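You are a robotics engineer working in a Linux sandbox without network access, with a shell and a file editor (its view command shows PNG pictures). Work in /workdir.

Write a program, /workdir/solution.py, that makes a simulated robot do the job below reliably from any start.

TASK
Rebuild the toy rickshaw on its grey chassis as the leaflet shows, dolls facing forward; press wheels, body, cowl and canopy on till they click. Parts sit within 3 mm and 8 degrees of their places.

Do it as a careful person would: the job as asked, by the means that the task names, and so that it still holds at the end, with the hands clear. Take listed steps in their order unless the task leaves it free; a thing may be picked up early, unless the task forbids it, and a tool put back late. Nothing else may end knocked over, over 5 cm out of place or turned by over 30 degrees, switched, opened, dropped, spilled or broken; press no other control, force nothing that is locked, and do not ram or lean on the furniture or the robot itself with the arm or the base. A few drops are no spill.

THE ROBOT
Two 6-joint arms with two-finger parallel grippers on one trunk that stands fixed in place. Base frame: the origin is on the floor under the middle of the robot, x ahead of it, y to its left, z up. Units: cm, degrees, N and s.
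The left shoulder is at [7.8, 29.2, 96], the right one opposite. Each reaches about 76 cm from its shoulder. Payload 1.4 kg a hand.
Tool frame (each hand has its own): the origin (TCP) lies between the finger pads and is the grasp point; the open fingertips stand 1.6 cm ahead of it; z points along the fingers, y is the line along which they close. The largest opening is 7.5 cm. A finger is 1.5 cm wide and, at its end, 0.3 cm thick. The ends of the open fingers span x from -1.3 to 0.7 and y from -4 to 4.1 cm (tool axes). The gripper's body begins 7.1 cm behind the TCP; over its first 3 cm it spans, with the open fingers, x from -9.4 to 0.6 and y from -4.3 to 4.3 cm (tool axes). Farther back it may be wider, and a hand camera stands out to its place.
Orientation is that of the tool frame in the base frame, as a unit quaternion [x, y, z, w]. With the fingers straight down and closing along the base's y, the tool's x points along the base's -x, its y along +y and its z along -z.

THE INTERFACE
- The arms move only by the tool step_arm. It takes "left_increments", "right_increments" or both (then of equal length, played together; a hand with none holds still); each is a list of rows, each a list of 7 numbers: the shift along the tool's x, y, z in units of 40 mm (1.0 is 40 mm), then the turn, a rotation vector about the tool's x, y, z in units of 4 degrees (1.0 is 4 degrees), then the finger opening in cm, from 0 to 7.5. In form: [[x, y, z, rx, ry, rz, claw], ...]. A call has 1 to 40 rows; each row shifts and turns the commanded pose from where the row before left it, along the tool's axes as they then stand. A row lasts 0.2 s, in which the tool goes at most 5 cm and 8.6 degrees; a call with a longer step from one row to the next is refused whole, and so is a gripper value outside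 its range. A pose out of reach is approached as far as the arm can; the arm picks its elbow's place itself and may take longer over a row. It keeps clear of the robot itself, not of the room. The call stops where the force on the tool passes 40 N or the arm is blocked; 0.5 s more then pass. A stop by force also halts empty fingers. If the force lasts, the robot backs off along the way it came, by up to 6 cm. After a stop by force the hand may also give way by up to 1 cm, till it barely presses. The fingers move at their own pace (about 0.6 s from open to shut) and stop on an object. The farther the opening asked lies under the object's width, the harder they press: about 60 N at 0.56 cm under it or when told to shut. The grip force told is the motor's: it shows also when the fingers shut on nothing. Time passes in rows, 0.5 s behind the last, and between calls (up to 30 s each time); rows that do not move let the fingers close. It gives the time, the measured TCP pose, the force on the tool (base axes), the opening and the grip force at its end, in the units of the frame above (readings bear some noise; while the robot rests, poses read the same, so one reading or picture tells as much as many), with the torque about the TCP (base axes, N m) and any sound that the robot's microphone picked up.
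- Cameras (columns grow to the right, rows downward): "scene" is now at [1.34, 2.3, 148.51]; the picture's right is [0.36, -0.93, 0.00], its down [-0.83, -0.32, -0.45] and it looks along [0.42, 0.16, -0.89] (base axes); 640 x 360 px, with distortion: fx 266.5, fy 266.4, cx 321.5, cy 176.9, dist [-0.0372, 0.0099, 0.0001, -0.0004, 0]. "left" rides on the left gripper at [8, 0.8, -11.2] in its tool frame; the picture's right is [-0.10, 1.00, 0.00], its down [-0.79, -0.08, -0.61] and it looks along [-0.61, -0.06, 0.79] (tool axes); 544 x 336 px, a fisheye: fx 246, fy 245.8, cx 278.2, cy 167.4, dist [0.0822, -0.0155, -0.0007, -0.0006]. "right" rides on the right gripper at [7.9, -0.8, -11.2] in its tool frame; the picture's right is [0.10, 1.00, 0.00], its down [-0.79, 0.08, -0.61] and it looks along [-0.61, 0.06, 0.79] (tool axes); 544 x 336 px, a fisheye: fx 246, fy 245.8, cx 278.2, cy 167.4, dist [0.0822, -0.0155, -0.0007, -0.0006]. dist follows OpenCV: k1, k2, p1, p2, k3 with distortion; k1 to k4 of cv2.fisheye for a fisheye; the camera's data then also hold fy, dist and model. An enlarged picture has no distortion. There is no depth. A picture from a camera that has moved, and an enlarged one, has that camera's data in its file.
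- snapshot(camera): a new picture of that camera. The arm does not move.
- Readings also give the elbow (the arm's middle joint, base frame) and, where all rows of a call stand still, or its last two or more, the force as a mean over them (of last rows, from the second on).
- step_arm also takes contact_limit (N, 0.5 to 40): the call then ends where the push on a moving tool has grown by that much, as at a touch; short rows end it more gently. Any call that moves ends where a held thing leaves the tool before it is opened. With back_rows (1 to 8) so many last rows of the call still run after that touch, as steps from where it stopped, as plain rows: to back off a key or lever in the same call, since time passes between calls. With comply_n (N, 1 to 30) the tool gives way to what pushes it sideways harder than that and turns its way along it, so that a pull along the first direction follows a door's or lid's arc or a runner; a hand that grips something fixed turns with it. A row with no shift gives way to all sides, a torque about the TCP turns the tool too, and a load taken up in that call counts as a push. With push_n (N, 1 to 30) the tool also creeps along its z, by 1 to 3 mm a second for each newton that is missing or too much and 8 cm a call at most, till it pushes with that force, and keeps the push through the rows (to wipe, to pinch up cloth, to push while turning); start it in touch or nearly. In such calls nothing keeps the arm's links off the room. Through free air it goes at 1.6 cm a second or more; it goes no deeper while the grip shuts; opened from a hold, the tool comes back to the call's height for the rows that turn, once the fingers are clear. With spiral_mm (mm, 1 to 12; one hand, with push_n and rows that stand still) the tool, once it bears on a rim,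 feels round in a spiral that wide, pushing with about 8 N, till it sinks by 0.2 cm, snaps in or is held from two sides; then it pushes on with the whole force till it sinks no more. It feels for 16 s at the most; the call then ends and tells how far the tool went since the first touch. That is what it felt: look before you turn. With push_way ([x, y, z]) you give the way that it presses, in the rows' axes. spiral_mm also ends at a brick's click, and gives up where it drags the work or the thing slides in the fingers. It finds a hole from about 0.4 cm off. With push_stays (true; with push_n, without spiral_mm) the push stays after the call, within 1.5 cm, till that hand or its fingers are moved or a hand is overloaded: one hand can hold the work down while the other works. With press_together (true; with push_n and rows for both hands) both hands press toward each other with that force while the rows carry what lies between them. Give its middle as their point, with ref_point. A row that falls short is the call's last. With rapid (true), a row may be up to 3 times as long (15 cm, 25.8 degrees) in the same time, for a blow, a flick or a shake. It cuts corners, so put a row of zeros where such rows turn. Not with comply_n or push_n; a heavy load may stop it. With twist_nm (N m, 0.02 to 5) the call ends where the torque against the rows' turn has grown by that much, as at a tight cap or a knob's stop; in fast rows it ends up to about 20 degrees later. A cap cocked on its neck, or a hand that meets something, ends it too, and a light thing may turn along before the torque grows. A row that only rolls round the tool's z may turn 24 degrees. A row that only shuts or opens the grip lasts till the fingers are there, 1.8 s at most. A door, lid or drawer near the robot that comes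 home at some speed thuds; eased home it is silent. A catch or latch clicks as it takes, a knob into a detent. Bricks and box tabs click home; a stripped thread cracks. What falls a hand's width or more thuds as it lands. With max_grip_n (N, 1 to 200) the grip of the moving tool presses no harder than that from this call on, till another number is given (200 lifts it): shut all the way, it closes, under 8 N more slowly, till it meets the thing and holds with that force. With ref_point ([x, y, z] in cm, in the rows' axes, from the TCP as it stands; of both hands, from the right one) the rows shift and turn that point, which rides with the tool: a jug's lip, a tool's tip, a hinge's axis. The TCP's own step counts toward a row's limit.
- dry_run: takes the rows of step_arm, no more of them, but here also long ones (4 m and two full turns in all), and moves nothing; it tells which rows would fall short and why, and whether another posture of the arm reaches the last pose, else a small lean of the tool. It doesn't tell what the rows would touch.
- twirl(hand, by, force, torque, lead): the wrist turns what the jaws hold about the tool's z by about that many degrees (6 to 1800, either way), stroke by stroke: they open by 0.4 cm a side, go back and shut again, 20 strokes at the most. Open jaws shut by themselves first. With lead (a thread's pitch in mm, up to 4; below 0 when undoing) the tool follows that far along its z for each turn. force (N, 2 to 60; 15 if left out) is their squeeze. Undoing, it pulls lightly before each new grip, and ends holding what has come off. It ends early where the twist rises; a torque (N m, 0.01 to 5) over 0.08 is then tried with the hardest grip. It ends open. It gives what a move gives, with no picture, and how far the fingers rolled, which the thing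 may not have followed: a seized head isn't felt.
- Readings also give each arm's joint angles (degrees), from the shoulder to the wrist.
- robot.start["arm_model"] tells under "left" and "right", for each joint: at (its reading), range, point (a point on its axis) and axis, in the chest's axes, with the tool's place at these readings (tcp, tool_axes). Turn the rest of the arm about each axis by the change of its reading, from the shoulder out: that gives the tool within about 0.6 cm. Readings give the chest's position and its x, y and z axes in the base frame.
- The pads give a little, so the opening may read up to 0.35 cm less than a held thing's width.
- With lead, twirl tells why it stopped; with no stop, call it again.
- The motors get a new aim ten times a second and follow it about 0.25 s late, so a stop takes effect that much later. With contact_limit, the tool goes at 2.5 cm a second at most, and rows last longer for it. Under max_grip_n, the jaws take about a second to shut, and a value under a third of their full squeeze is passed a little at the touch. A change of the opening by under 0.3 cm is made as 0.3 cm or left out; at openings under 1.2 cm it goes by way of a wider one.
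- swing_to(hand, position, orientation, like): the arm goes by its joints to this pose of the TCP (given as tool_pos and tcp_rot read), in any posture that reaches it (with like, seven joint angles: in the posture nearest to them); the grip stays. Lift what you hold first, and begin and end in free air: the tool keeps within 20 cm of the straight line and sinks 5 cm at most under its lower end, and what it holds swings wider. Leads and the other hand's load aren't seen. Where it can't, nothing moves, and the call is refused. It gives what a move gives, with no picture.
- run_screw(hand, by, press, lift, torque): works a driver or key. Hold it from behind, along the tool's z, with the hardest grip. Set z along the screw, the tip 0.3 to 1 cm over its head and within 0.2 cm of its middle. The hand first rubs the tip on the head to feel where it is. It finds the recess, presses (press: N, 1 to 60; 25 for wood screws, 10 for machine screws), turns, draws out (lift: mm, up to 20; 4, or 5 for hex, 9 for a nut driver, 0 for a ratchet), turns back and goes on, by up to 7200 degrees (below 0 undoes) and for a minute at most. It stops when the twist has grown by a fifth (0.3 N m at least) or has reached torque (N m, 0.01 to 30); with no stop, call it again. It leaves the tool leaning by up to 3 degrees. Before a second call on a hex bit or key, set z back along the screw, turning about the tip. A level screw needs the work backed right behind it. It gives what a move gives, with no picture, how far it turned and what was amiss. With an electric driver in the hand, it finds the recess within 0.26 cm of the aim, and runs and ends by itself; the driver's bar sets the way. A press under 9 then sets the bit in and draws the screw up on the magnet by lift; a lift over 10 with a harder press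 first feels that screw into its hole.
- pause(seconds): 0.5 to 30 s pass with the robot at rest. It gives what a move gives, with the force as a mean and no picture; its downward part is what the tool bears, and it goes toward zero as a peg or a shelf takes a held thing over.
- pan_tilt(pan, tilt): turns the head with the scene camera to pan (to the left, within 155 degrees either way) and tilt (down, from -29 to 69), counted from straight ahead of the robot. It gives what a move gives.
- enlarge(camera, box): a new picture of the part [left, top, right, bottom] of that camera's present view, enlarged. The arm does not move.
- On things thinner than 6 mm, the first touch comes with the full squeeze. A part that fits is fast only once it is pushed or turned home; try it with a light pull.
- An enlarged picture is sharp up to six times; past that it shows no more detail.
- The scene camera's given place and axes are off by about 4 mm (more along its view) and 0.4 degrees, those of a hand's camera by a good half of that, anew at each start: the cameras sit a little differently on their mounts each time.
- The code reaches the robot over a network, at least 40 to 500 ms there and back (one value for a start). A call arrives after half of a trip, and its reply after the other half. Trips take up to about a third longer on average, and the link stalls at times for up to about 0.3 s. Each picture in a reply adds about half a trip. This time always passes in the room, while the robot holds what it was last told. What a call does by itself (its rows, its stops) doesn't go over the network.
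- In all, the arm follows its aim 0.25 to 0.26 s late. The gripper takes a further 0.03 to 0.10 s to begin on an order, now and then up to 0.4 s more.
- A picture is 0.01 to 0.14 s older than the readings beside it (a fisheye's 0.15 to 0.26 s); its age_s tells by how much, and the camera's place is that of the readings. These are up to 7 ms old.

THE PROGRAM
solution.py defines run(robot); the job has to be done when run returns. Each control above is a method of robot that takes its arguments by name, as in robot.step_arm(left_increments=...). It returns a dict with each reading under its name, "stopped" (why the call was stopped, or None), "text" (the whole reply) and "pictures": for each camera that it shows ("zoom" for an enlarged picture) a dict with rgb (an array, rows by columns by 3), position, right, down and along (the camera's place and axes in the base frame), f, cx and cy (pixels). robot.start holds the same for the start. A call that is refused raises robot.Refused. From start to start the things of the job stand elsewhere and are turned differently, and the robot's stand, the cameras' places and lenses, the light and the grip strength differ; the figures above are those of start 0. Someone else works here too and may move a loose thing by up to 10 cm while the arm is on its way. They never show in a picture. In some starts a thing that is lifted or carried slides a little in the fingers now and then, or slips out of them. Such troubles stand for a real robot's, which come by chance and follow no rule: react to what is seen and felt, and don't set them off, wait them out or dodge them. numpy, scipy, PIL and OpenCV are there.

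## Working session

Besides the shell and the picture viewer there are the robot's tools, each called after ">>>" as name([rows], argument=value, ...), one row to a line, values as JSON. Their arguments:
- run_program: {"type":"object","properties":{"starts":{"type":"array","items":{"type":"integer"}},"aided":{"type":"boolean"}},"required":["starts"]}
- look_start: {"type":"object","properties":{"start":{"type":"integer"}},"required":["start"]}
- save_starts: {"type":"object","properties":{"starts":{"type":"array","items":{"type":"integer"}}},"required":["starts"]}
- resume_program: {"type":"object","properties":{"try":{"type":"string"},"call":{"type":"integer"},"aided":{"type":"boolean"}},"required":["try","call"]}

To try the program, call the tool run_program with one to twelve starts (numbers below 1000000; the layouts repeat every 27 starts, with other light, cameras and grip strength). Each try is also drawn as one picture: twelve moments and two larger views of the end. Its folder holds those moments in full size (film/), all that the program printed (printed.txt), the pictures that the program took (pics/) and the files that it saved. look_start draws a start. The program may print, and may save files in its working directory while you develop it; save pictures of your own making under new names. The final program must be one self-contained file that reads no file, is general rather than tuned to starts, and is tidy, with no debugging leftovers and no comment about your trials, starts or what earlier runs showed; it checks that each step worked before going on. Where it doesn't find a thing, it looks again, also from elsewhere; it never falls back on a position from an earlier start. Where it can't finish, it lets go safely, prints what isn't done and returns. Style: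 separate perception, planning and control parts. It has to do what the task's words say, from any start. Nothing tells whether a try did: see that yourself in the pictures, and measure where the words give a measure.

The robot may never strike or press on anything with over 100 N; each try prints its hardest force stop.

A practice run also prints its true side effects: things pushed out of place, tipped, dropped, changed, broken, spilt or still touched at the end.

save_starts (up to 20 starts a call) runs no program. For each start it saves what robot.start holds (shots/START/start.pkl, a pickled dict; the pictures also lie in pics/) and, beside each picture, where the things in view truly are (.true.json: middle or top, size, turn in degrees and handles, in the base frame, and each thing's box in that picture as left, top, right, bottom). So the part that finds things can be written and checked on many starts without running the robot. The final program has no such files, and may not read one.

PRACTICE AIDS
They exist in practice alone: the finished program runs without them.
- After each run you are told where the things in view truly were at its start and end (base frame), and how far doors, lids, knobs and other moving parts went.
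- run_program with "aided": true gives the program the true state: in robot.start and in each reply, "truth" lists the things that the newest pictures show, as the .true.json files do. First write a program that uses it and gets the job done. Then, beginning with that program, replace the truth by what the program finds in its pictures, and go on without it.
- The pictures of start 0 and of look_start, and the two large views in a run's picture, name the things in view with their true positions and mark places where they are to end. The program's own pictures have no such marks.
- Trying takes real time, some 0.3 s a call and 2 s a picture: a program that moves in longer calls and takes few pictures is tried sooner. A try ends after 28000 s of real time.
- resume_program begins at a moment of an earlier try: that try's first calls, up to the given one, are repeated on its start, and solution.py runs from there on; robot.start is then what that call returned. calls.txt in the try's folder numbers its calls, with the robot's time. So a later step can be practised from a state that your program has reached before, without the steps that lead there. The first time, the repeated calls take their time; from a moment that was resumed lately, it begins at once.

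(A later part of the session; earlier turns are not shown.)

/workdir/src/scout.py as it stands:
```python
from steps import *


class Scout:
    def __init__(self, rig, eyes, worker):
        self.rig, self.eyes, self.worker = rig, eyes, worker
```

```bash
cd /workdir && cat src/rig.py src/steps.py
```

```text
import numpy as np
from geo import *
from kin import *
from belief import *
from parts import *
from plan import moved


class Trouble(Exception):
    """A step did not go as it should."""


class Thing(Frame):
    """Something with a shape that lies on the table, sits on another thing or is in a hand."""

    def __init__(self, rig, name, shape):
        super().__init__(rig.belief, None, np.eye(4), 0, 0)
        self.rig, self.name, self.shape = rig, name, shape
        self.found, self.failures = False, []
        rig.things.append(self)

    @property
    def middle(self):
        return apply(self.pose, self.shape.middle)

    @property
    def holder(self):
        """The hand that carries it, if any."""
        if isinstance(self.parent, Thing):
            return self.parent.holder
        return next((hand for hand in self.rig.hands if hand.tool is self.parent), None)

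    @property
    def members(self):
        """The thing and all that sits on it."""
        return [self, *(m for thing in self.rig.things if thing.parent is self and thing.found for m in thing.members)]

    def upright_frame(self):
        """A frame at its middle with the room's axes, in its own frame."""
        return inv(self.pose) @ pose(self.middle)

    def free_spin(self):
        """The turn of a round thing about its axis that lines its x-z plane up with how it lies or is held."""
        if self.shape.alike or not (self.holder or abs(self.pose[2, 2]) < 0.7):
            return np.eye(4)
        return turn("z", heading(self.local[1]) - 90 if self.holder else heading(self.pose[2]))

    def misses(self, hand, grasps):
        """What it costs that grasps like these have failed before."""
        return sum((4.0 * (who is hand) * ((angle_between(grasps, failed) < 20) & (norm((grasps - failed)[:, :3, 3]) < 1.2))
                    for who, failed in self.failures), np.zeros(len(grasps)))


class Hand:
    """One arm with its gripper and camera. Poses given to it are true poses, as far as the belief knows them."""

    def __init__(self, rig, side):
        self.rig, self.side, start = rig, side, rig.reply
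        self.chain, self.lens = Chain(start, side), Picture(start["pictures"][side])
        self.tool = Wrist(rig.belief, self.chain, *self.reading())
        self.camera = Frame(rig.belief, self.tool, inv(self.tool.read) @ self.lens.pose, 0.25, 0.3)
        self.aim, self.claw, self.gripped = self.tool.read, min(7.5, self.width), 0.0
        self.tool.shape = gripper(round(self.width, 2))

    def reading(self):
        reply = self.rig.reply
        read = pose(reply[self.side + "_tool_pos"], Rotation.from_quat(reply[self.side + "_tcp_rot"]).as_matrix())
        return read, np.array(reply[self.side + "_joint angles"])[JOINTS]

    @property
    def width(self):
        return self.rig.reply[self.side + "_width"]

    @property
    def force(self):
        return np.array(self.rig.reply[self.side + "_contact_force"])

    @property
    def joints(self):
        """The true joint angles."""
        return self.tool.true_joints

    @property
    def load(self):
        return next((thing for thing in self.rig.things if thing.parent is self.tool), None)

    def load_spheres(self):
        if self.load is None:
            return None
        return np.vstack([moved(inv(self.tool.pose) @ member.pose, member.shape.skin) for member in self.load.members])

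    def solve(self, goal):
        """The true joint angles of a pose, and how far the motors are from their ends there."""
        joints = self.chain.inverse(goal)
        return joints, self.chain.leeway(joints - np.degrees(self.tool.errors[:6]))

    def steps(self, poses, cm=4.0, degrees=8.0):
        """Steps that lead through poses by no more than so much each."""
        way = [self.tool.read, *map(self.tool.as_read, poses)]
        marks = np.cumsum([0] + [max(norm((b - a)[:3, 3]) / cm, angle_between(a, b) / degrees, 1e-6)
                                 for a, b in zip(way, way[1:])])
        stops = np.interp(np.linspace(0, marks[-1], int(np.ceil(marks[-1])) + 1), marks, np.arange(len(way)))
        legs = np.minimum(stops.astype(int), len(way) - 2)
        way = [blend(way[leg], way[leg + 1], stop - leg) for leg, stop in zip(legs, stops)]
        return [pose_twist(inv(a) @ b) for a, b in zip(way, way[1:])]

    def steps_to_aim(self, aim, cm=1.0):
        """Steps that bring the commanded pose to `aim`, wherever the tool is."""
        count = int(max(norm((aim - self.aim)[:3, 3]) / cm, angle_between(aim, self.aim) / 6)) + 1
        way = [blend(self.aim, aim, s) for s in np.linspace(0, 1, count + 1)]
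        return [pose_twist(inv(a) @ b) for a, b in zip(way, way[1:])]

    def move(self, *poses, cm=4.0, degrees=8.0, still=0, **options):
        return self.rig.drive({self: self.steps(poses, cm, degrees)}, still, **options)

    def miss(self, goal):
        return norm((goal - self.tool.pose)[:3, 3]) + angle_between(goal, self.tool.pose) / 40

    def settle(self, goal, within=0.07, tries=3):
        """Creeps up to a pose till the readings say that the tool is there."""
        for _ in range(tries):
            if self.miss(goal) > within:
                self.move(goal, cm=1.5, degrees=4)

    def grip(self, width):
        self.claw = min(width, 7.5)
        self.rig.drive({self: []}, 1)

    def picture(self, point=None, radius=None):
        """The whole view, or an enlarged picture of what lies within `radius` of a point."""
        if point is None:
            return Picture(self.rig.call("snapshot", camera=self.side)["pictures"][self.side])
        local = apply(inv(self.camera.pose), point)
        half = np.clip(1.05 * self.lens.focal[0] * np.arctan(radius / norm(local)), 45, 167)
        middle = np.clip(self.lens.pixels(local), half, self.lens.size - half)
        box = [int(v) for v in (*(middle - half), *(middle + half))]
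        return Picture(self.rig.call("enlarge", camera=self.side, box=box)["pictures"]["zoom"])


class Rig:
    """The robot, and what is believed about it and the things."""

    def __init__(self, robot):
        self.robot, self.reply, self.belief, self.things = robot, robot.start, Belief(), []
        self.hands = [Hand(self, side) for side in ("left", "right")]
        self.table = Frame(self.belief, None, shift(z=USUAL_TABLE_HEIGHT), (0, 0, 1.5), 0)
        self.site, self.clicks = None, 0

    def other(self, hand):
        return self.hands[hand is self.hands[0]]

    @property
    def level(self):
        return self.table.pose[2, 3]

    @property
    def scenery(self):
        return [*(thing for thing in self.things if thing.found), *(hand.tool for hand in self.hands)]

    def call(self, control, **arguments):
        reply = getattr(self.robot, control)(**arguments)
        self.reply = {**self.reply, **reply}
        self.clicks += any(sound in str(reply.get("heard")) for sound in ("snap", "click"))
        for hand in self.hands:
            hand.tool.moved_to(*hand.reading())
            hand.tool.shape = gripper(round(hand.width, 2))
        return reply

    def drive(self, moves, still=0, **options):
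        """Plays the steps of one hand or of both together, then some still rows. Tells why it stopped, if it did."""
        count, stopped = max(map(len, moves.values())) + still, None
        moves = {hand: np.vstack([*steps, np.zeros((count - len(steps), 6))]) for hand, steps in moves.items()}
        for start in range(0, count, 40):
            rows = {hand.side + "_increments": [[*row, float(hand.claw)] for row in (steps[start:start + 40] / ROW_UNITS).tolist()]
                    for hand, steps in moves.items()}
            stopped = self.call("step_arm", **rows, **options)["stopped"]
            for hand, steps in moves.items():
                hand.aim = hand.tool.read if stopped else functools.reduce(np.matmul, map(twist_pose, steps[start:start + 40]), hand.aim)
            self._mind_loads(moves, stopped)
            if stopped:
                break
        return stopped

    def _mind_loads(self, moving, stopped):
        """Notes what has slipped out of a hand."""
        for hand in self.hands:
            thing = hand.load
            left = hand in moving and len(moving) == 1 and "left the tool" in str(stopped)
            if thing and hand.claw == 0 and (left or hand.width < max(hand.gripped - 0.9, hand.gripped / 2)):
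                thing.attach(self.table)
                thing.found = False
                raise Trouble(f"the {thing.name} slipped out of the {hand.side} hand")


USUAL_TABLE_HEIGHT = 74.0
ROW_UNITS = np.repeat([4, np.radians(4)], 3)
from collections import namedtuple
import numpy as np
from geo import *
from rig import *
from plan import *
from eyes import *


class Seat(namedtuple("Seat", "carrier local depths clicks")):
    """A part's place on another thing. It goes in along its own -z and first touches at the given depths before home."""

    @property
    def pose(self):
        return self.carrier.pose @ self.local


class Worker:
    """What the hands can do with a thing."""

    def __init__(self, rig, eyes):
        self.rig, self.eyes = rig, eyes

    def go(self, hand, goal, still=0, together=False):
        """Moves a hand through the room. Unless they work together, the other one makes way if it has to."""
        width, room, mate = max(hand.width, hand.claw), Room(hand), self.rig.other(hand)
        arrived = arm_spheres(hand, goal, hand.solve(goal)[0], width, room.load)
        hindered = min(gap_between(arrived, room.mate), 9 if mate.load is None else mate.load.shape.gap(mate.load.pose, arrived, 9)) < 3
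        route = room.route(goal, width) if together or not hindered else None
        if route is None and not together:
            self.make_way(mate, arrived)
            route = Room(hand).route(goal, width)
        if route is None:
            raise Trouble(f"the {hand.side} hand has no free way")
        if hand.move(*route, cm=3 if hand.load else 4, still=still):
            raise Trouble(f"the {hand.side} hand was stopped on its way")

    def make_way(self, hand, spheres):
        outward = np.sign(hand.chain.base[1]) * hand.chain.signs[0]
        room = Room(hand)
        goals = [hand.chain.pose(room.raised(hand.joints + [outward * swing, 0, 0, 0, 0, 0], height))
                 for swing in (15, 30, 45) for height in (1, 6, 14)]
        for goal in [*(goals if hand.load else []), self.parking(hand), *goals]:
            own = arm_spheres(hand, goal, hand.solve(goal)[0], hand.width, room.load)
            if gap_between(own, spheres) > 4 and room.gaps(goal, hand.width, room.load) > 1.5:
                route = room.route(goal, hand.width)
                if route:
                    hand.move(*route)
                    return

    def parking(self, hand):
        x, y, _ = hand.chain.base
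        return shift(x + 20, y + 5 * np.sign(y), self.rig.level + 24) @ turn("y", 180)

    def view(self, hand, point, wish, distances=(18, 22, 27), keep_off=None):
        """Brings a hand's camera to where it sees a point, clear also of some spheres; tells whether it could."""
        room, later = Room(hand), Room(hand)
        if keep_off is not None:
            later.mate = np.vstack([later.mate, keep_off])
        for goal, _ in zip(viewpoints(hand, point, wish, distances, later), range(6)):
            route = room.route(goal, max(hand.width, hand.claw))
            if route:
                return not hand.move(*route, still=2)
        return False

    def back_off(self, hand, distance=3.5):
        hand.move(hand.tool.pose @ shift(z=-distance), cm=1.5, still=1)

    def hover(self, thing, step):
        """The grasp, drawn back till the fingers are well clear of the thing."""
        backs = step.grasp @ pose(np.outer(-np.arange(3, 8.0), UP))
        clear = thing.shape.gap(np.eye(4), hand_spheres(backs, step.hand.claw)) > 1.2
        return backs[np.argmax(clear) if clear.any() else -1]

    def neighbours(self, thing, within):
        return [other for other in self.rig.things if other.found and other is not thing and not other.holder
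                and other.shape.reach < 10 and norm(other.middle - thing.middle) < within]

    def take(self, thing, step):
        hand = step.hand
        thing.failures.append((hand, step.grasp))
        hand.claw = min(7.5, step.width + 2.4)
        self.go(hand, thing.pose @ self.hover(thing, step), still=2)
        radius = max(thing.shape.reach + 1.5, 5)
        if not self.eyes.measure(hand, [thing, *self.neighbours(thing, radius + 1)], radius=radius)[0]:
            thing.failures.pop()
            thing.found = False
            raise Trouble(f"the {thing.name} is not where it was")
        goal = thing.pose @ step.grasp
        if hand.solve(goal)[1] < 1 or Room(hand, thing.members).gaps(goal, step.width + TIGHT, table=False) < -0.1:
            return
        self.close_in(thing, step)
        thing.attach(hand.tool)
        thing.loosen(spread((0.08, 0.12, 0.05), 2, step.grasp))
        self.know_pinch(thing, step)
        thing.failures.pop()
        hand.move(shift(z=2.5) @ hand.tool.pose, cm=1.2, still=1)
        self.check_hold(thing)

    def close_in(self, thing, step):
        """From hovering to a grip that has the width of the pinch."""
        hand = step.hand
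        hand.claw = opening = Room(hand, thing.members, alone=True).opening(thing.pose @ step.grasp, step.width)
        hand.move(thing.pose @ step.grasp @ shift(z=-2), cm=2, still=2, contact_limit=10)
        self.eyes.measure(hand, [thing])
        goal, free = thing.pose @ step.grasp, hand.force
        stopped = hand.move(goal, cm=1, contact_limit=8)
        if not stopped and norm(hand.force - free) < 4:
            hand.settle(goal, 0.09, 2)
        if hand.miss(goal) < 0.3:
            hand.grip(0)
            hand.gripped = hand.width
            if abs(hand.width + 0.09 - step.width) < 0.22:
                return
            hand.grip(opening)
        self.back_off(hand, 4.5)
        thing.loosen(spread(0.4, 6, pose(thing.shape.middle)))
        raise Trouble(f"the {thing.name} was not gripped as planned")

    def know_pinch(self, thing, step):
        """The pads have centred the thing between them and turned it square."""
        now = inv(thing.local)
        miss = pose_twist(inv(step.grasp) @ now)
        square = step.grasp @ twist_pose(miss * [1, 0, 1, 0, 1, 0])
        self.rig.belief.tell(step.hand.tool, thing, np.eye(4), (1, 0.04, 1), (1.0, 20, 1.5 if thing.shape.alike else 20), square)

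    def check_hold(self, thing):
        if not self.eyes.measure(thing.holder, [thing])[0]:
            thing.loosen(spread((0.3, 0.05, 0.3), (1, 8, 1), inv(thing.local)))

    def put(self, thing, step):
        hand = step.hand
        self.go(hand, shift(z=2.5) @ step.place @ inv(thing.local), still=2)
        self.may_have_slid(thing)
        self.check_hold(thing)
        goal = step.place @ inv(thing.local)
        hand.move(shift(z=0.4) @ goal, cm=1.5, contact_limit=8)
        free = hand.force
        for _ in range(6):
            aim = hand.aim
            self.rig.drive({hand: hand.steps_to_aim(shift(z=-0.15) @ aim)})
            if (hand.force - free)[2] > 2:
                break
        self.release(thing, self.rig.table, aim)
        thing.loosen(spread((0.1, 0.1, 0.03), 2, thing.upright_frame()))
        if not self.eyes.measure(hand, [thing])[0]:
            thing.found = False

    def may_have_slid(self, thing):
        thing.loosen(spread((0.06, 0.01, 0.06), (0.2, 1.5, 0.2), inv(thing.local)))

    def release(self, thing, onto, aim):
        hand = thing.holder
        self.rig.drive({hand: hand.steps_to_aim(aim)})
        thing.attach(onto)
        hand.grip(Room(hand, thing.members, alone=True).opening(hand.tool.pose, hand.width + 0.09))
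        self.back_off(hand)

    def hand_over(self, thing, step):
        giver, taker = thing.holder, step.hand
        self.go(giver, step.place @ inv(thing.local), still=1)
        self.may_have_slid(thing)
        self.check_hold(thing)
        taker.claw = min(7.5, step.width + 2.0)
        thing.failures.append((taker, step.grasp))
        self.go(taker, thing.pose @ self.hover(thing, step), still=2, together=True)
        for hand in (taker, giver):
            self.eyes.measure(hand, [thing, self.rig.other(hand).tool], radius=thing.shape.reach + 3)
        self.close_in(thing, step)
        thing.failures.pop()
        thing.attach(taker.tool)
        giver.grip(giver.width + 0.09 + 0.7)
        self.back_off(giver, 4.5)
        thing.loosen(spread(0.1, 2.5, step.grasp))
        self.check_hold(thing)

    def bring(self, thing, purpose):
        """Gets a thing into a hand, held as a purpose needs it."""
        for _ in range(10):
            if not thing.found:
                raise Trouble(f"the {thing.name} is not where it was put")
            hands = [hand for hand in self.rig.hands if hand.load in (None, thing)]
            step = Ways(self.rig, thing, purpose, hands).next_step()
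            if step is None:
                break
            if step.kind == "keep":
                return step.hand
            {"take": self.take, "put": self.put, "pass": self.hand_over}[step.kind](thing, step)
        return None

    def lay(self, thing, places, place_costs):
        """Puts a thing down at the best of some places; tells whether there was a way."""
        def costs(hand, grasps):
            return visit_costs(hand, thing.shape, grasps, places) + place_costs[:, None]

        hand = self.bring(thing, lambda hand, grasps: costs(hand, grasps).min(0))
        if hand:
            grasp, width = inv(thing.local), hand.width + 0.09
            held = costs(hand, Grasps(grasp[None], np.array([width]), None))[:, 0]
            held = Room(hand, alone=True).crowding(held, places @ grasp, np.full(len(places), width))
            if np.isfinite(held.min()):
                self.put(thing, Step("put", hand, grasp, width, places[held.argmin()]))
                return True
        return False

    def set_aside(self, thing):
        """Puts a thing down on a free spot, in whichever steady way it can, and best as it now stands."""
        rests = [rest @ inv(thing.free_spin()) for rest, steadiness in thing.shape.rests if steadiness >= 8]
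        for rest in sorted(rests, key=lambda rest: -rest[2, :3] @ thing.pose[2, :3]):
            places, costs = free_places(self.rig, thing, rest)
            if len(places) and self.lay(thing, places, costs + 6 * (norm(apply(places, thing.shape.middle) - thing.middle) < 12)):
                return
        raise Trouble(f"the {thing.name} can't be put aside")

    def hindrance(self, thing, purpose):
        """A thing in a hand, or a loose one nearby, without which there would be a way."""
        for hand in self.rig.hands:
            if hand.load not in (None, thing):
                return hand.load
        for other in sorted(self.neighbours(thing, 16), key=lambda other: norm(other.middle - thing.middle)):
            if other.parent is self.rig.table and other.members == [other]:
                other.found = False
                step = Ways(self.rig, thing, purpose, self.rig.hands).next_step()
                other.found = True
                if step:
                    return other
        return None

    def fetch(self, thing, purpose):
        """Like `bring`, but what hinders is first put aside if there is no other way."""
        for _ in range(3):
            hand = self.bring(thing, purpose)
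            hindrance = None if hand else self.hindrance(thing, purpose)
            if hindrance is None:
                break
            self.set_aside(hindrance)
        if hand is None:
            thing.found = bool(thing.holder)
            raise Trouble(f"no grasp of the {thing.name} will do")
        return hand

    def insert(self, thing, seat, nudge=(0, 0)):
        """From hovering over its seat, lines a thing up by both cameras and pushes it home."""
        hand, rig = thing.holder, self.rig

        def goal(height):
            return seat.pose @ shift(*nudge, height) @ inv(thing.local)

        def look(hands):
            point = apply(seat.pose, thing.shape.middle * [1, 1, 0.5] + 0.5 * UP)
            for who in hands:
                self.eyes.measure(who, [thing, *self.carriers(seat)], point, max(thing.shape.reach + 1.5, 5))

        self.may_have_slid(thing)
        look([hand, rig.other(hand)])
        for depth in seat.depths:
            hand.move(goal(depth + 0.35), cm=1, still=2, contact_limit=8)
            look([hand, rig.other(hand)])
            hand.settle(goal(depth + 0.15), 0.05, 4)
        return self.push_home(thing, seat)

    @staticmethod
    def carriers(seat):
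        carrier = seat.carrier
        return [carrier.parent, carrier] if isinstance(carrier.parent, Thing) else [carrier]

    def push_home(self, thing, seat):
        """Pushes along the seat's axis in small steps. A hand that holds the carrier keeps it in its place."""
        hand, holder, rig = thing.holder, seat.carrier.holder, self.rig
        axis, free, clicks = seat.pose[:3, 2], hand.force, rig.clicks
        hands = [hand, holder] if holder else [hand]
        slack = {who: inv(who.tool.read) @ who.aim for who in hands}
        anchor, home = holder and holder.tool.pose, False
        for _ in range(40):
            moves = {hand: hand.steps_to_aim(pose(-0.2 * axis) @ hand.aim)}
            if holder:
                moves[holder] = holder.steps([anchor], 1.5, 4)
            stopped = rig.drive(moves)
            push, height = (hand.force - free) @ axis, (inv(seat.pose) @ thing.pose)[2, 3]
            deep = height < 0.5 * seat.depths[-1]
            home = rig.clicks > clicks if seat.clicks else deep and push > 3
            if home or stopped or push > (33 if deep else 7):
                break
        return home, {who: who.tool.read @ slack[who] for who in hands}
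```

```bash
cd /workdir && cat src/job.py exp/harness.py exp/show.py
```

```text
import numpy as np
from geo import *
from scout import *

DECK = 1.2
BODY_AT, COWL_AT, CANOPY_AT = shift(3.5, 0, DECK), shift(12, 0, DECK), shift(6.35, 0, DECK + 2.7)
WHEELS_AT = [shift(x, side * y, 0.65) @ turn("x", -90 * side) for x, y in ((2.9, 2.55), (14.7, 0.4)) for side in (1, -1)]
MOUNTS = dict(  # what carries a part and where; the depths at which it first touches; whether it clicks
    body=("chassis", BODY_AT, (0.8,), True),
    cowl=("chassis", COWL_AT, (0.8,), True),
    seat=("chassis", shift(8.9, 0, DECK), (0.63,), False),
    bench=("chassis", BODY_AT @ shift(z=0.97), (2.25, 0.5), False),
    handlebar=("chassis", COWL_AT @ shift(-0.7, 0, 2.65), (0.8,), False),
    driver=("seat", shift(z=1.98), (0.78,), False),
    passenger=("bench", shift(z=1.1), (0.78,), False),
    canopy=("chassis", CANOPY_AT, (0.5,), True),
    suitcase=("chassis", CANOPY_AT @ shift(-1.9, 0, 5.75), (0.65,), False))
PARTS = dict(chassis=CHASSIS, body=BODY, cowl=COWL, seat=SEAT, bench=BENCH, handlebar=HANDLEBAR, driver=DOLLS["green"],
             passenger=DOLLS["pink"], canopy=CANOPY, suitcase=SUITCASE)
NUDGES = [(0, 0), (0, 0), (0.08, 0), (-0.08, 0), (0, 0.08), (0, -0.08)]


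class Job:
    """Builds the rickshaw in the leaflet's order."""

    def __init__(self, robot):
        self.rig = rig = Rig(robot)
        self.eyes = Eyes(rig)
        self.worker = Worker(rig, self.eyes)
        self.parts = {name: Thing(rig, name, shape) for name, shape in PARTS.items()}
        self.wheels = [Thing(rig, "wheel", WHEEL) for _ in WHEELS_AT]
        self.chassis = self.parts["chassis"]
        self.scout = Scout(rig, self.eyes, self.worker)
        self.to_do = [("look around", self.look_around), *((f"mount wheel {n + 1}", self.mount_wheel, at) for n, at in enumerate(WHEELS_AT)),
                      ("stand the chassis on its wheels", self.station), *((f"mount the {name}", self.mount, name) for name in MOUNTS)]

    def run(self):
        while self.to_do and self.attempt(*self.to_do[0]):
            self.to_do.pop(0)
        if self.to_do:
            print("Not done:", ", ".join(label for label, *_ in self.to_do))

    def attempt(self, label, action, *arguments):
        for _ in range(4):
            try:
                for thing in self.rig.things:
                    if not thing.found and self.rig.site is not None:
                        self.scout.find(thing)
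                action(*arguments)
                return True
            except Trouble as trouble:
                print(f"Trying to {label}: {trouble}")
        return False

    def look_around(self):
        for hand in self.rig.hands:
            self.eyes.know_fingers(hand)
        self.scout.survey()
        self.choose_site()

    def choose_site(self):
        """Ranks the places for the vehicle, also by how many parts can be brought there without a new grasp."""
        places, costs = sites(self.rig, self.chassis)
        if not len(places):
            raise Trouble("there is no free place on the table")
        for name, (carrier, local, _, _) in MOUNTS.items():
            thing = self.parts[name]
            if thing.found and thing.parent is self.rig.table and thing.shape.alike:
                seats = places @ shift(-7.5, 0, 1.05) @ local @ turn("z", np.arange(0, 360, 360 / thing.shape.alike))[:, None]
                costs = costs + carrying_costs(self.rig, thing, seats).min(0)
        order = np.argsort(costs)[:60]
        self.rig.site = places[order[0]]
        return places[order], costs[order]

    def station(self):
        """Stands the vehicle on its wheels where both hands reach it."""
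        places, costs = self.choose_site()
        rest = min((rest for rest, _ in self.chassis.shape.rests), key=lambda rest: -rest[2, 2])
        if not self.worker.lay(self.chassis, places @ rest, 2 * (costs - costs[0])):
            raise Trouble("the chassis can't be stood on its wheels")
        self.rig.site = pose(self.chassis.middle * [1, 1, 0] + self.rig.level * UP)

    def merge(self, thing, seat):
        """A part that has clicked on is from now on a piece of the chassis."""
        self.chassis.shape = self.chassis.shape.joined(thing.shape, seat.local)
        self.rig.things.remove(thing)

    def mount_wheel(self, local):
        rig, worker, chassis = self.rig, self.worker, self.chassis
        seat = Seat(chassis, local, (0.8,), True)
        loose = [wheel for wheel in self.wheels if wheel in rig.things]
        wheel = min(loose, key=lambda wheel: (not wheel.holder, not wheel.found, norm(wheel.middle - rig.site[:3, 3])))
        presser = rig.other(chassis.holder) if chassis.holder else rig.hands[
            distances_out(rig, np.array([wheel.middle for wheel in loose])).sum(1).argmin()]
        holder = rig.other(presser)
        for _ in range(3):
            worker.fetch(chassis, lambda hand, grasps: holding_costs(grasps, local) + (0 if hand is holder else np.inf))
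            worker.fetch(wheel, lambda hand, grasps: pressing_costs(grasps) + (0 if hand is presser else np.inf))
            if chassis.holder:
                break
        else:
            raise Trouble("the chassis and a wheel can't be held at once")
        options = []
        for spin in turn("z", np.arange(0, 360, 30) - heading(inv(wheel.local)[:3, 1])):
            holding, pressing = inv(local @ spin) @ inv(chassis.local), inv(wheel.local)
            gap = gap_between(hand_spheres(pressing, presser.width + 0.8), hand_spheres(holding, holder.width))
            found = gap > 0.4 and meeting(rig, (holder, holding, holder.width), (presser, shift(z=1) @ pressing, presser.width), 45, 4)
            if found:
                options.append((found[0] + penalty(gap, 1.2, 0.4) + 3 * (local @ spin @ pressing)[0, 1] ** 2, spin, found[1] @ holding))
        if not options:
            wheel.failures.append((presser, inv(wheel.local)))
            worker.set_aside(wheel)
            raise Trouble("the hands can't meet")
        _, spin, holding = min(options, key=lambda option: option[0])
        seat = seat._replace(local=local @ spin)
        worker.go(holder, holding, still=2)
        worker.may_have_slid(chassis)
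        worker.check_hold(chassis)
        self.seat_part(wheel, seat)

    def seat_part(self, thing, seat):
        worker, hand = self.worker, thing.holder
        worker.go(hand, seat.pose @ shift(z=seat.depths[0] + 1.6) @ inv(thing.local), still=2, together=True)
        for nudge in NUDGES:
            home, aims = worker.insert(thing, seat, nudge)
            self.rig.drive({who: who.steps_to_aim(aim) for who, aim in aims.items()})
            if home:
                break
            hand.move(seat.pose @ shift(z=seat.depths[0] + 0.8) @ inv(thing.local), cm=1, still=2)
            seat.carrier.loosen(spread((0.06, 0.06, 0.02), (0.3, 0.3, 0.8), pose(seat.local[:3, 3])))
        else:
            raise Trouble(f"the {thing.name} does not go home")
        worker.release(thing, seat.carrier, hand.aim)
        thing.place(seat.carrier, seat.local, spread(0.12, 3))
        seat.carrier.loosen(spread(0.08, (0.3, 0.3, 1), pose(seat.local[:3, 3])))
        for who in (hand, self.rig.other(hand)):
            self.eyes.measure(who, [*worker.carriers(seat), thing], thing.middle, max(thing.shape.reach + 1.5, 6))
        self.settled(thing, seat)

    def settled(self, thing, seat):
        if seat.clicks:
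            self.merge(thing, seat)

    def mount(self, name):
        rig, worker, thing = self.rig, self.worker, self.parts[name]
        carrier, local, depths, clicks = MOUNTS[name]
        seats = [Seat(self.parts[carrier], local @ turn("z", spin), depths, clicks) for spin in ((0, 180) if thing.shape.alike == 2 else (0,))]
        hand = worker.fetch(thing, lambda hand, grasps: np.min([mounting_costs(hand, thing, grasps, seat) for seat in seats], 0))
        held = Grasps(inv(thing.local)[None], np.array([hand.width + 0.09]), None)
        seat = min(seats, key=lambda seat: mounting_costs(hand, thing, held, seat)[0])
        worker.go(hand, seat.pose @ shift(z=depths[0] + 2.5) @ held.pose[0], still=1)
        tools = seat.pose @ pose(np.outer([0, depths[0] + 1.6], UP)) @ held.pose[0]
        point, watcher = apply(seat.pose, 0.8 * UP), rig.other(hand)
        own = unit(point - apply(tools[0], hand.camera.local[:3, 3]))
        points = apply(seat.pose @ shift(z=0.5), thing.shape.corners[::1 + len(thing.shape.corners) // 16])
        worker.view(watcher, point, lambda sights: 4 * (sights @ own) ** 2 + 6 * hidden(points, sights, [(hand.tool.shape, tools[0])]),
                    keep_off=np.vstack(arm_spheres(hand, tools, hand.solve(tools)[0], hand.width + SPARE, hand.load_spheres())))
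        if not self.eyes.measure(watcher, worker.carriers(seat), self.chassis.middle, 10)[0]:
            self.chassis.found = False
            raise Trouble("the chassis is not where it was")
        self.seat_part(thing, seat)


def holding_costs(grasps, wheel_at):
    """How well grasps of the chassis suit the pressing on of a wheel."""
    tools, costs = grasps.pose, np.full(len(grasps.pose), np.inf)
    fit = np.flatnonzero((np.abs(tools[:, 2, 2]) > 0.8) & (np.abs(tools[:, 1, 1]) > 0.95))
    spheres = hand_spheres(tools[fit], grasps.width[fit])
    gaps = np.min([WHEEL.gap(wheel_at @ shift(z=height), spheres) for height in (0, 1, 2, 3)], 0)
    axle = apply(inv(tools[fit]), wheel_at[:3, 3])
    costs[fit] = penalty(gaps, 0.8, 0.25) + 2 * penalty(-norm(axle - UP), -2, -4.5) + 2 * (axle[:, 0] < 0) + 12 * (1 - np.abs(tools[fit, 2, 2]))
    return costs


def pressing_costs(grasps):
    """How well grasps of a wheel suit pressing it on: from the spokes' side, with the fingers short of its back."""
    clear = lowest(hand_spheres(grasps.pose, grasps.width)) > 0.02
    return np.where(clear & (lean(grasps.pose) < 50), (lean(grasps.pose) / 22) ** 2, np.inf)


def carrying_costs(rig, thing, seats):
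    """What it costs, beyond the cheapest grasp, to bring a thing straight from where it lies to each seat."""
    grasps, totals, least = grasps_of(thing.shape), [], np.inf
    for hand in rig.hands:
        costs = visit_costs(hand, thing.shape, grasps, thing.pose[None])[0] + grasps.cost
        best = np.argsort(costs)[:40]
        tools = seats[..., None, :, :] @ grasps.pose[best]
        totals.append((costs[best] + reach_cost(hand, tools, shift(z=3) @ tools, tools @ shift(z=-3.5))).min(-1))
        least = min(least, costs.min())
    return np.minimum(np.min(totals, 0) - least, Ways.PUT) if np.isfinite(least) else np.zeros(seats.shape[:-2])


def mounting_costs(hand, thing, grasps, seat):
    """How well grasps suit bringing a part down on its seat."""
    tools = seat.pose @ grasps.pose
    costs = reach_cost(hand, tools, shift(z=seat.depths[0] + 1.6) @ tools, tools @ shift(z=-3.5))
    costs = np.where(lean(tools) < 80, costs + (lean(tools) / (25 if seat.clicks else 45)) ** 2, np.inf)
    return Room(hand, [thing], alone=True).crowding(costs, tools, grasps.width)
"""dev only: logging, checkpoints and truth-based stand-ins around the job"""
import sys,pickle,os,time,re,traceback
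os.environ['OMP_NUM_THREADS']='1'; os.environ['OPENBLAS_NUM_THREADS']='1'
sys.path.insert(0,'/workdir/src'); sys.path.insert(0,'/workdir/exp')
import job as J, eyes as E, steps as S, rig as R
from job import *
from fake import inform,layout,NAMES,true_pose
np.set_printoptions(precision=2,suppress=True,linewidth=200)
F={}; NOW={}
def say(*a):
    if 'log' not in F: F['log']=open('log.txt','a')
    print(*a,file=F['log'],flush=True)
def tw(t): x=pose_twist(t); return np.r_[x[:3],np.degrees(x[3:])]
def start_no(): return int(re.search(r'start(\d+)',os.getcwd())[1])
def N(): return NOW['robot'].n
class Counting:
    def __init__(s,robot,n=0): s.r=robot; s.start=robot.start; s.n=n; s.Refused=robot.Refused; s.truth=None; NOW['robot']=s
    def __getattr__(s,k):
        if k.startswith('__'): raise AttributeError(k)
        def f(**a):
            r=getattr(s.r,k)(**a); s.n+=1; s.last=r
            if r.get('pictures'): s.truth=r.get('truth')
            if r.get('stopped'): say('   STOP',s.n,r['stopped'][:150])
            if r.get('heard'): say('   SOUND',s.n,r['heard'])
            return r
        return f
def truth_of(th):
    T=[t for t in NOW['robot'].truth or [] if NAMES.get(t['name'])==th.name]
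    return min(T,key=lambda t:norm(t['centre']-th.middle)) if T else None
def name_of(rig,th): return getattr(th,'name',None) or 'tool_'+[h.side for h in rig.hands if h.tool is th][0]
def wrapm(cls,k,before=None,after=None):
    g=getattr(cls,k)
    def f(self,*a,**kw):
        if before: before(self,*a,**kw)
        r=g(self,*a,**kw)
        if after: after(self,r,*a,**kw)
        return r
    setattr(cls,k,f)
def note(rig,hand,things):
    v=inv(hand.camera.pose)
    d=dict(n=N(),side=hand.side,camera=hand.camera.pose,things=[rig.scenery.index(t) for t in things if t in rig.scenery],placed=[(name_of(rig,t),v@t.pose) for t in rig.scenery],widths={h.side:h.width for h in rig.hands},merged=list(NOW['job'].merged),truth=NOW['robot'].truth,guess=NOW.pop('guess',None))
    with open('views.pkl','ab') as f: pickle.dump(d,f)
def instrument():
    fit0=Eyes.fit
    def fit(self,*a,**k): r=fit0(self,*a,**k); NOW.setdefault('fits',[]).append(r); return r
    Eyes.fit=fit
    take0=Eyes.take_in
    def take_in(self,picture,hand,th,*a,**k):
        NOW['fits']=[]; m=pose(th.shape.middle); before=inv(hand.camera.pose)@th.pose@m
        NOW.setdefault('guess',{})[name_of(self.rig,th)]=(before@inv(m),self.rig.belief.doubt(hand.camera,th))
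        r=take0(self,picture,hand,th,*a,**k); fs=NOW['fits']
        say(f'    see {N()} {hand.side[0]} {name_of(self.rig,th)}','' if r else 'MISSED','ag',*[f'{f.agreement:.2f}' for f in fs],f'ext {fs[0].extent:.0f} sur {fs[0].surprise:.1f}' if fs else '',tw(inv(before)@inv(hand.camera.pose)@th.pose@m))
        return r
    Eyes.take_in=take_in
    wrapm(Eyes,'measure',after=lambda s,r,hand,things,*a,**k:note(s.rig,hand,things))
    for k in('take','put','hand_over'):
        wrapm(Worker,k,before=lambda s,th,st,k=k:say(' ',k,N(),th.name,st.hand.side,'w',round(st.width,2),'at',apply(st.grasp,(0,0,1.52)),'z',st.grasp[:3,2],'x',st.grasp[:3,0],'' if st.place is None else st.place[:3,3]))
    wrapm(Hand,'grip',after=lambda h,r,w,**k:say('    grip',N(),h.side,round(w,2),'->',h.width,h.rig.reply[h.side+'_gripper_force'],h.force))
    wrapm(Worker,'view',after=lambda s,r,h,*a,**k:say('    view',N(),h.side,r,h.camera.pose[:3,3]))
    def pushing(s,th,seat,*a): NOW['push']=(th,seat,th.holder.force); say('    push',N(),th.name,'off',tw(inv(seat.pose)@th.pose))
    wrapm(Worker,'push_home',before=pushing,after=lambda s,r,th,seat,*a:(NOW.pop('push'),say('    pushed',N(),r[0])))
    def drove(rig,r,*a,**k):
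        if 'push' in NOW:
            th,seat,f0=NOW['push']
            if th.holder: say('      ',N(),tw(inv(seat.pose)@th.pose),'F',(th.holder.force-f0)@seat.pose[:3,:3])
    wrapm(Rig,'drive',after=drove)
    wrapm(Job,'merge',before=lambda s,th,seat:s.merged.append((th.name,seat.local)))
    def settled(s,th,seat):
        a,b=truth_of(th),truth_of(s.chassis); say('  SEATED',N(),th.name,'seen',tw(inv(seat.pose)@th.pose),'truth',a and (a['centre'],a['yaw'],a['tilt']),b and (b['centre'],b['yaw'],b['tilt']),
          'rel',apply(inv(true_pose(b,CHASSIS)),true_pose(a,th.shape)[:3,3]) if a and b and b['tilt']<3 else '')
    wrapm(Job,'settled',before=settled)
    def attempt(s,label,*a): save(s,label.replace(' ','_'))
    wrapm(Job,'attempt',before=attempt)
    J.print=lambda *a:say('PRINT',N(),*a)
def save(job,tag):
    r=job.rig.robot; job.rig.robot=None; job.n=r.n; reply=job.rig.reply; job.rig.reply={k:v for k,v in reply.items() if k!='pictures'}
    pickle.dump(job,open(f'state_{r.n}.pkl','wb')); job.rig.robot=r; job.rig.reply=reply; say('CHECKPOINT',tag,'call',r.n,'clock',reply['clock'],'cpu',round(time.process_time()))
def shape_of(name,merged=()):
    sh={**PARTS,'wheel':WHEEL,'white':TRAY,'cream':TRAY,'tray':TRAY,'leaflet':LEAFLET,'block':BLOCK}[name]
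    if name=='chassis':
        for n,local in merged: sh=sh.joined(shape_of(n),local)
    return sh
def restore(robot,path):
    job=pickle.load(open(path,'rb')); job.rig.robot=Counting(robot,job.n); NOW['job']=job
    for t in job.rig.things: t.shape=shape_of(t.name,job.merged)
    return job
def cheat():
    def survey(self):
        inform(NOW['job'],layout(start_no()%27))
    def find(self,th):
        rig=self.rig; W=NOW['job'].worker
        for h in sorted(rig.hands,key=lambda h:h.load is not None):
            W.view(h,th.middle*[1,1,0]+rig.level*UP,lambda s:3*(1+s[:,2]),(30,36)); h.picture(); t=truth_of(th)
            if t:
                say('  CHEAT find',t); th.place(rig.table,inv(rig.table.pose)@true_pose(t,PARTS.get(th.name,WHEEL)),spread(.3,4)); th.found=True; return
        raise Trouble('not found')
    Scout.survey,Scout.find=survey,find
def main(robot,aided=True,state=None):
    import cv2; cv2.setNumThreads(1)
    instrument()
    if aided: cheat()
    if state: job=restore(robot,state)
    else: job=NOW['job']=Job(Counting(robot)); job.merged=[]
    try: job.run()
    except Exception: say(traceback.format_exc()); raise
    say('END',N(),job.rig.reply['clock'],round(time.process_time()))
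"""show.py RUN N...  overlays of the belief on the pictures of these calls -> /tmp/a.png"""
import sys,json,glob; sys.path.insert(0,'/workdir/exp')
from harness import *
import cv2
def rundir(r): return glob.glob(f'/workdir/runs/*{r}')[-1] if '_' not in r[:1] else r
def views(run):
    V={}
    with open(run+'/views.pkl','rb') as f:
        while True:
            try: d=pickle.load(f); V[d['n']]=d
            except EOFError: return V
def picture(run,n,cam='*'):
    calls=[int(l.split()[0]) for l in open(run+'/calls.txt') if 'enlarge' in l or 'snapshot' in l]
    fs=sorted((f for f in glob.glob(f'{run}/pics/*.png') if '/000_' not in f),key=lambda f:int(f.split('/')[-1].split('_')[0]))
    f=fs[calls.index(n)-len(calls)] if n else f'{run}/pics/000_{cam}.png'; d=json.load(open(f[:-4]+'.json')); d['rgb']=cv2.imread(f)[...,::-1].copy(); return Picture(d)
CACHE={}
def placed(d):
    out=[]
    for n,t in d['placed']:
        key=(n,len(d['merged']) if n=='chassis' else 0)
        if n.startswith('tool'): sh=gripper(round(d['widths'][n[5:]],2))
        else: sh=CACHE[key]=CACHE.get(key) or shape_of(n,d['merged'])
        out.append((sh,t))
    return out
def overlay(p,P,idx,k=1,gain=.7):
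    im=cv2.resize((255*(p.rgb[...,::-1]/255.)**gain).astype(np.uint8),None,fx=k,fy=k,interpolation=cv2.INTER_CUBIC)
    for i in idx:
        o=Outline(p,*P[i],[x for j,x in enumerate(P) if j!=i],500)
        if not len(o): continue
        o.search(3); gap,m=o.match(np.zeros(len(o)),1.5)
        for u,g,mm,dd in zip(o.pixel,gap,m,o.distinct):
            c=(0,255,0) if (abs(g)<1.5 and mm>0.05) else ((0,0,255) if dd else (255,160,0))
            cv2.circle(im,(int(((u[0]+.5)*k-.5)*16),int(((u[1]+.5)*k-.5)*16)),13,c,-1,cv2.LINE_AA,4)
    return im[::-1,::-1].copy()
def sheet(ims,cols=3,f='/tmp/a.png'):
    H=max(i.shape[0] for i in ims); W=max(i.shape[1] for i in ims); ims=[np.pad(i,((0,H-i.shape[0]),(0,W-i.shape[1]),(0,0))) for i in ims]
    cols=min(cols,len(ims)); ims+=[ims[0]*0]*(-len(ims)%cols)
    cv2.imwrite(f,np.vstack([np.hstack(ims[i:i+cols]) for i in range(0,len(ims),cols)]))
if __name__=='__main__':
    ims=[]; k=float(os.environ.get('K',1))
    for a in sys.argv[1:]:
        if '_' in a: run='/workdir/runs/'+a.replace('_','_start'); V=views(run); continue
        raw=a.endswith('r'); n=int(a.rstrip('r')); p=picture(run,n)
        im=overlay(p,placed(V[n]),V[n]['things'],k) if n in V and not raw else overlay(p,[],[],k)
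        cv2.putText(im,a,(4,16),0,.6,(0,255,255),2); ims.append(im)
    sheet(ims,int(os.environ.get('C',3)))
```

```bash
cd /workdir && ls runs/013_start11 runs/013_start11/film | head -50; grep -n "CHECKPOINT\|SEATED\|PRINT" runs/013_start11/log.txt | cut -c1-220; python - <<'E'
import json,glob
for f in sorted(glob.glob('shots/11/pics/*true.json'))[:1]+sorted(glob.glob('shots/11/*true.json'))[:1]:
    print(f); print(open(f).read()[:1500])
E
```

```text
runs/013_start11:
calls.txt
film
film.png
log.txt
pics
printed.txt
solution.py
state_0.pkl
state_1031.pkl
state_169.pkl
state_2.pkl
state_240.pkl
state_250.pkl
state_335.pkl
state_376.pkl
state_410.pkl
state_53.pkl
state_758.pkl
state_91.pkl
state_950.pkl
state_991.pkl
views.pkl

runs/013_start11/film:
00_0s.png
01_47s.png
02_100s.png
03_159s.png
04_254s.png
05_391s.png
06_537s.png
07_696s.png
08_858s.png
09_1055s.png
10_1302s.png
11_1589s.png
1:CHECKPOINT look_around call 0 clock 0.0 cpu 1
2:CHECKPOINT mount_wheel_1 call 2 clock 0.0 cpu 2
44:  SEATED 53 wheel seen [-0.27  0.36 -0.03  1.28  1.   -0.07] truth ([34.7, 9.1, 81.7], 154.0, 43) ([39.0, 10.4, 78.3], 46.0, 52) rel 
45:CHECKPOINT mount_wheel_2 call 53 clock 66.9 cpu 6
81:  SEATED 91 wheel seen [ 0.08  0.05  0.08  0.83 -0.17 -0.01] truth ([31.6, 10.3, 85.8], -119.0, 28) ([28.1, 12.7, 82.0], 123.0, 67) rel 
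82:CHECKPOINT mount_wheel_3 call 91 clock 116.2 cpu 9
143:  SEATED 169 wheel seen [ 0.27  0.06  0.09  0.92 -1.26 -0.03] truth ([31.6, 9.8, 82.8], -118.0, 30) ([25.3, 13.0, 82.0], -32.0, 60) rel 
144:CHECKPOINT mount_wheel_4 call 169 clock 215.6 cpu 15
210:  SEATED 240 wheel seen [-0.23 -0.07  0.05  1.21  2.22  0.02] truth ([38.4, 10.5, 77.0], -11.0, 39) ([40.2, 4.4, 80.2], 112.0, 72) rel 
211:CHECKPOINT stand_the_chassis_on_its_wheels call 240 clock 296.4 cpu 19
216:CHECKPOINT mount_the_body call 250 clock 315.2 cpu 22
292:  SEATED 335 body seen [-0.03 -0.28 -0.02 -0.72  0.04  0.44] truth ([38.5, 6.3, 77.8], -178.0, 0) ([34.3, 6.1, 76.0], -178.0, 0) rel [ 3.5  -0.05  1.2 ]
293:CHECKPOINT mount_the_cowl call 335 clock 413.2 cpu 32
329:  SEATED 376 cowl seen [-0.1  -0.02  0.04  0.34 -1.27 -0.42] truth ([28.5, 6.1, 77.6], -179.0, 0) ([34.0, 6.2, 76.0], -178.0, 0) rel [11.72 -0.07  1.27]
330:CHECKPOINT mount_the_seat call 376 clock 464.1 cpu 36
358:  SEATED 410 seat seen [ 0.04 -0.01 -0.03  0.7   0.26  0.75] truth ([32.8, 6.2, 77.8], -177.0, 0) ([33.9, 6.2, 76.0], -179.0, 0) rel [ 8.87 -0.01  1.2 ]
359:CHECKPOINT mount_the_bench call 410 clock 508.6 cpu 39
367:PRINT 424 Trying to mount the bench: the chassis is not where it was
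477:PRINT 544 Trying to mount the bench: the bench does not go home
589:PRINT 667 Trying to mount the bench: the bench does not go home
676:  SEATED 758 bench seen [  0.39  -0.13   0.67  -2.32 -11.54   0.58] truth ([38.1, 7.2, 79.7], -172.0, 11) ([33.7, 6.7, 76.0], -174.0, 0) rel [ 3.49 -0.03  2.7 ]
677:CHECKPOINT mount_the_handlebar call 758 clock 877.2 cpu 71
680:PRINT 761 Trying to mount the handlebar: the handlebar is not where it was
861:  SEATED 950 handlebar seen [ 0. -0.  0.  0.  0.  0.] truth ([30.6, 8.7, 78.6], -47.0, 91) ([36.7, 12.5, 76.0], -139.0, 0) rel [14.74 -1.68  3.6 ]
862:CHECKPOINT mount_the_driver call 950 clock 1101.3 cpu 85
871:PRINT 963 Trying to mount the driver: the chassis is not where it was
904:  SEATED 991 driver seen [ 0.01  0.01 -0.01 -0.29 -0.26  0.01] truth ([35.8, 11.7, 80.2], -138.0, 0) ([36.7, 12.5, 76.0], -139.0, 0) rel [8.82 0.01 3.18]
905:CHECKPOINT mount_the_passenger call 991 clock 1164.4 cpu 93
914:PRINT 1004 Trying to mount the passenger: the chassis is not where it was
947:  SEATED 1031 passenger seen [ 0.01 -0.04  0.19  0.06  0.21  0.01] truth ([40.9, 16.1, 80.7], -139.0, 16) ([36.7, 12.5, 76.0], -139.0, 0) rel [2.09 0.04 3.68]
948:CHECKPOINT mount_the_canopy call 1031 clock 1224.5 cpu 100
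951:PRINT 1033 Trying to mount the canopy: the canopy is not where it was
1261:PRINT 1352 Trying to mount the canopy: the canopy does not go home
1262:PRINT 1353 Trying to mount the canopy: the right hand has no free way
1263:PRINT 1354 Trying to mount the canopy: the right hand has no free way
1264:PRINT 1354 Not done: mount the canopy, mount the suitcase
shots/11/pics/000_left.true.json
{"time_s": 0.0, "things": [{"name": "rickshaw chassis", "centre": [48.7, 5.6, 75.0], "size": [15.7, 5.0, 2.0], "yaw": -26.0, "tilt": 0, "foot_top_z": [74.0, 76.0], "box": [221, 127, 256, 201]}, {"name": "rear bench", "centre": [50.5, 34.2, 76.4], "size": [2.9, 4.1, 4.0], "yaw": -81.0, "tilt": 0, "foot_top_z": [74.4, 78.4], "box": [378, 148, 400, 178]}, {"name": "passenger doll", "centre": [51.7, 26.3, 76.4], "size": [1.8, 1.8, 4.0], "yaw": -81.0, "tilt": 0, "foot_top_z": [74.4, 78.4]}, {"name": "driver seat", "centre": [37.2, -8.7, 76.0], "size": [2.7, 3.0, 3.2], "yaw": -93.0, "tilt": 0, "foot_top_z": [74.4, 77.6], "box": [121, 116, 144, 142]}, {"name": "driver doll", "centre": [33.5, -24.5, 76.4], "size": [1.8, 1.8, 4.0], "yaw": -76.0, "tilt": 0, "foot_top_z": [74.4, 78.4], "box": [46, 118, 65, 138]}, {"name": "handlebar", "centre": [57.1, -30.1, 75.3], "size": [1.0, 3.4, 2.7], "yaw": 20.0, "tilt": 0, "foot_top_z": [74.0, 76.7], "box": [89, 211, 99, 224]}, {"name": "toy suitcase", "centre": [37.1, -31.6, 75.2], "size": [3.8, 2.6, 1.6], "yaw": -151.0, "tilt": 0, "foot_top_z": [74.4, 76.0], "box": [34, 135, 55, 159]}, {"name": "rickshaw wheel", "centre": [38.8, 44.1, 74.9], "size": [3.4, 3.4, 1.1], "yaw": -81.0, "tilt": 0, "foot_top_z": [74.4, 75.5], "box": [432, 89, 453, 110]}, {"name": "rickshaw wheel", "centre": [39.9, 37.2, 74.9], "size": [3.4, 3.4, 1.1], "yaw": -81.0, "tilt": 0, "foot_top_z":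 [74.4, 75.5], "box": [398, 96, 419, 118]}, {"name": "rickshaw wheel", "centre": 
```

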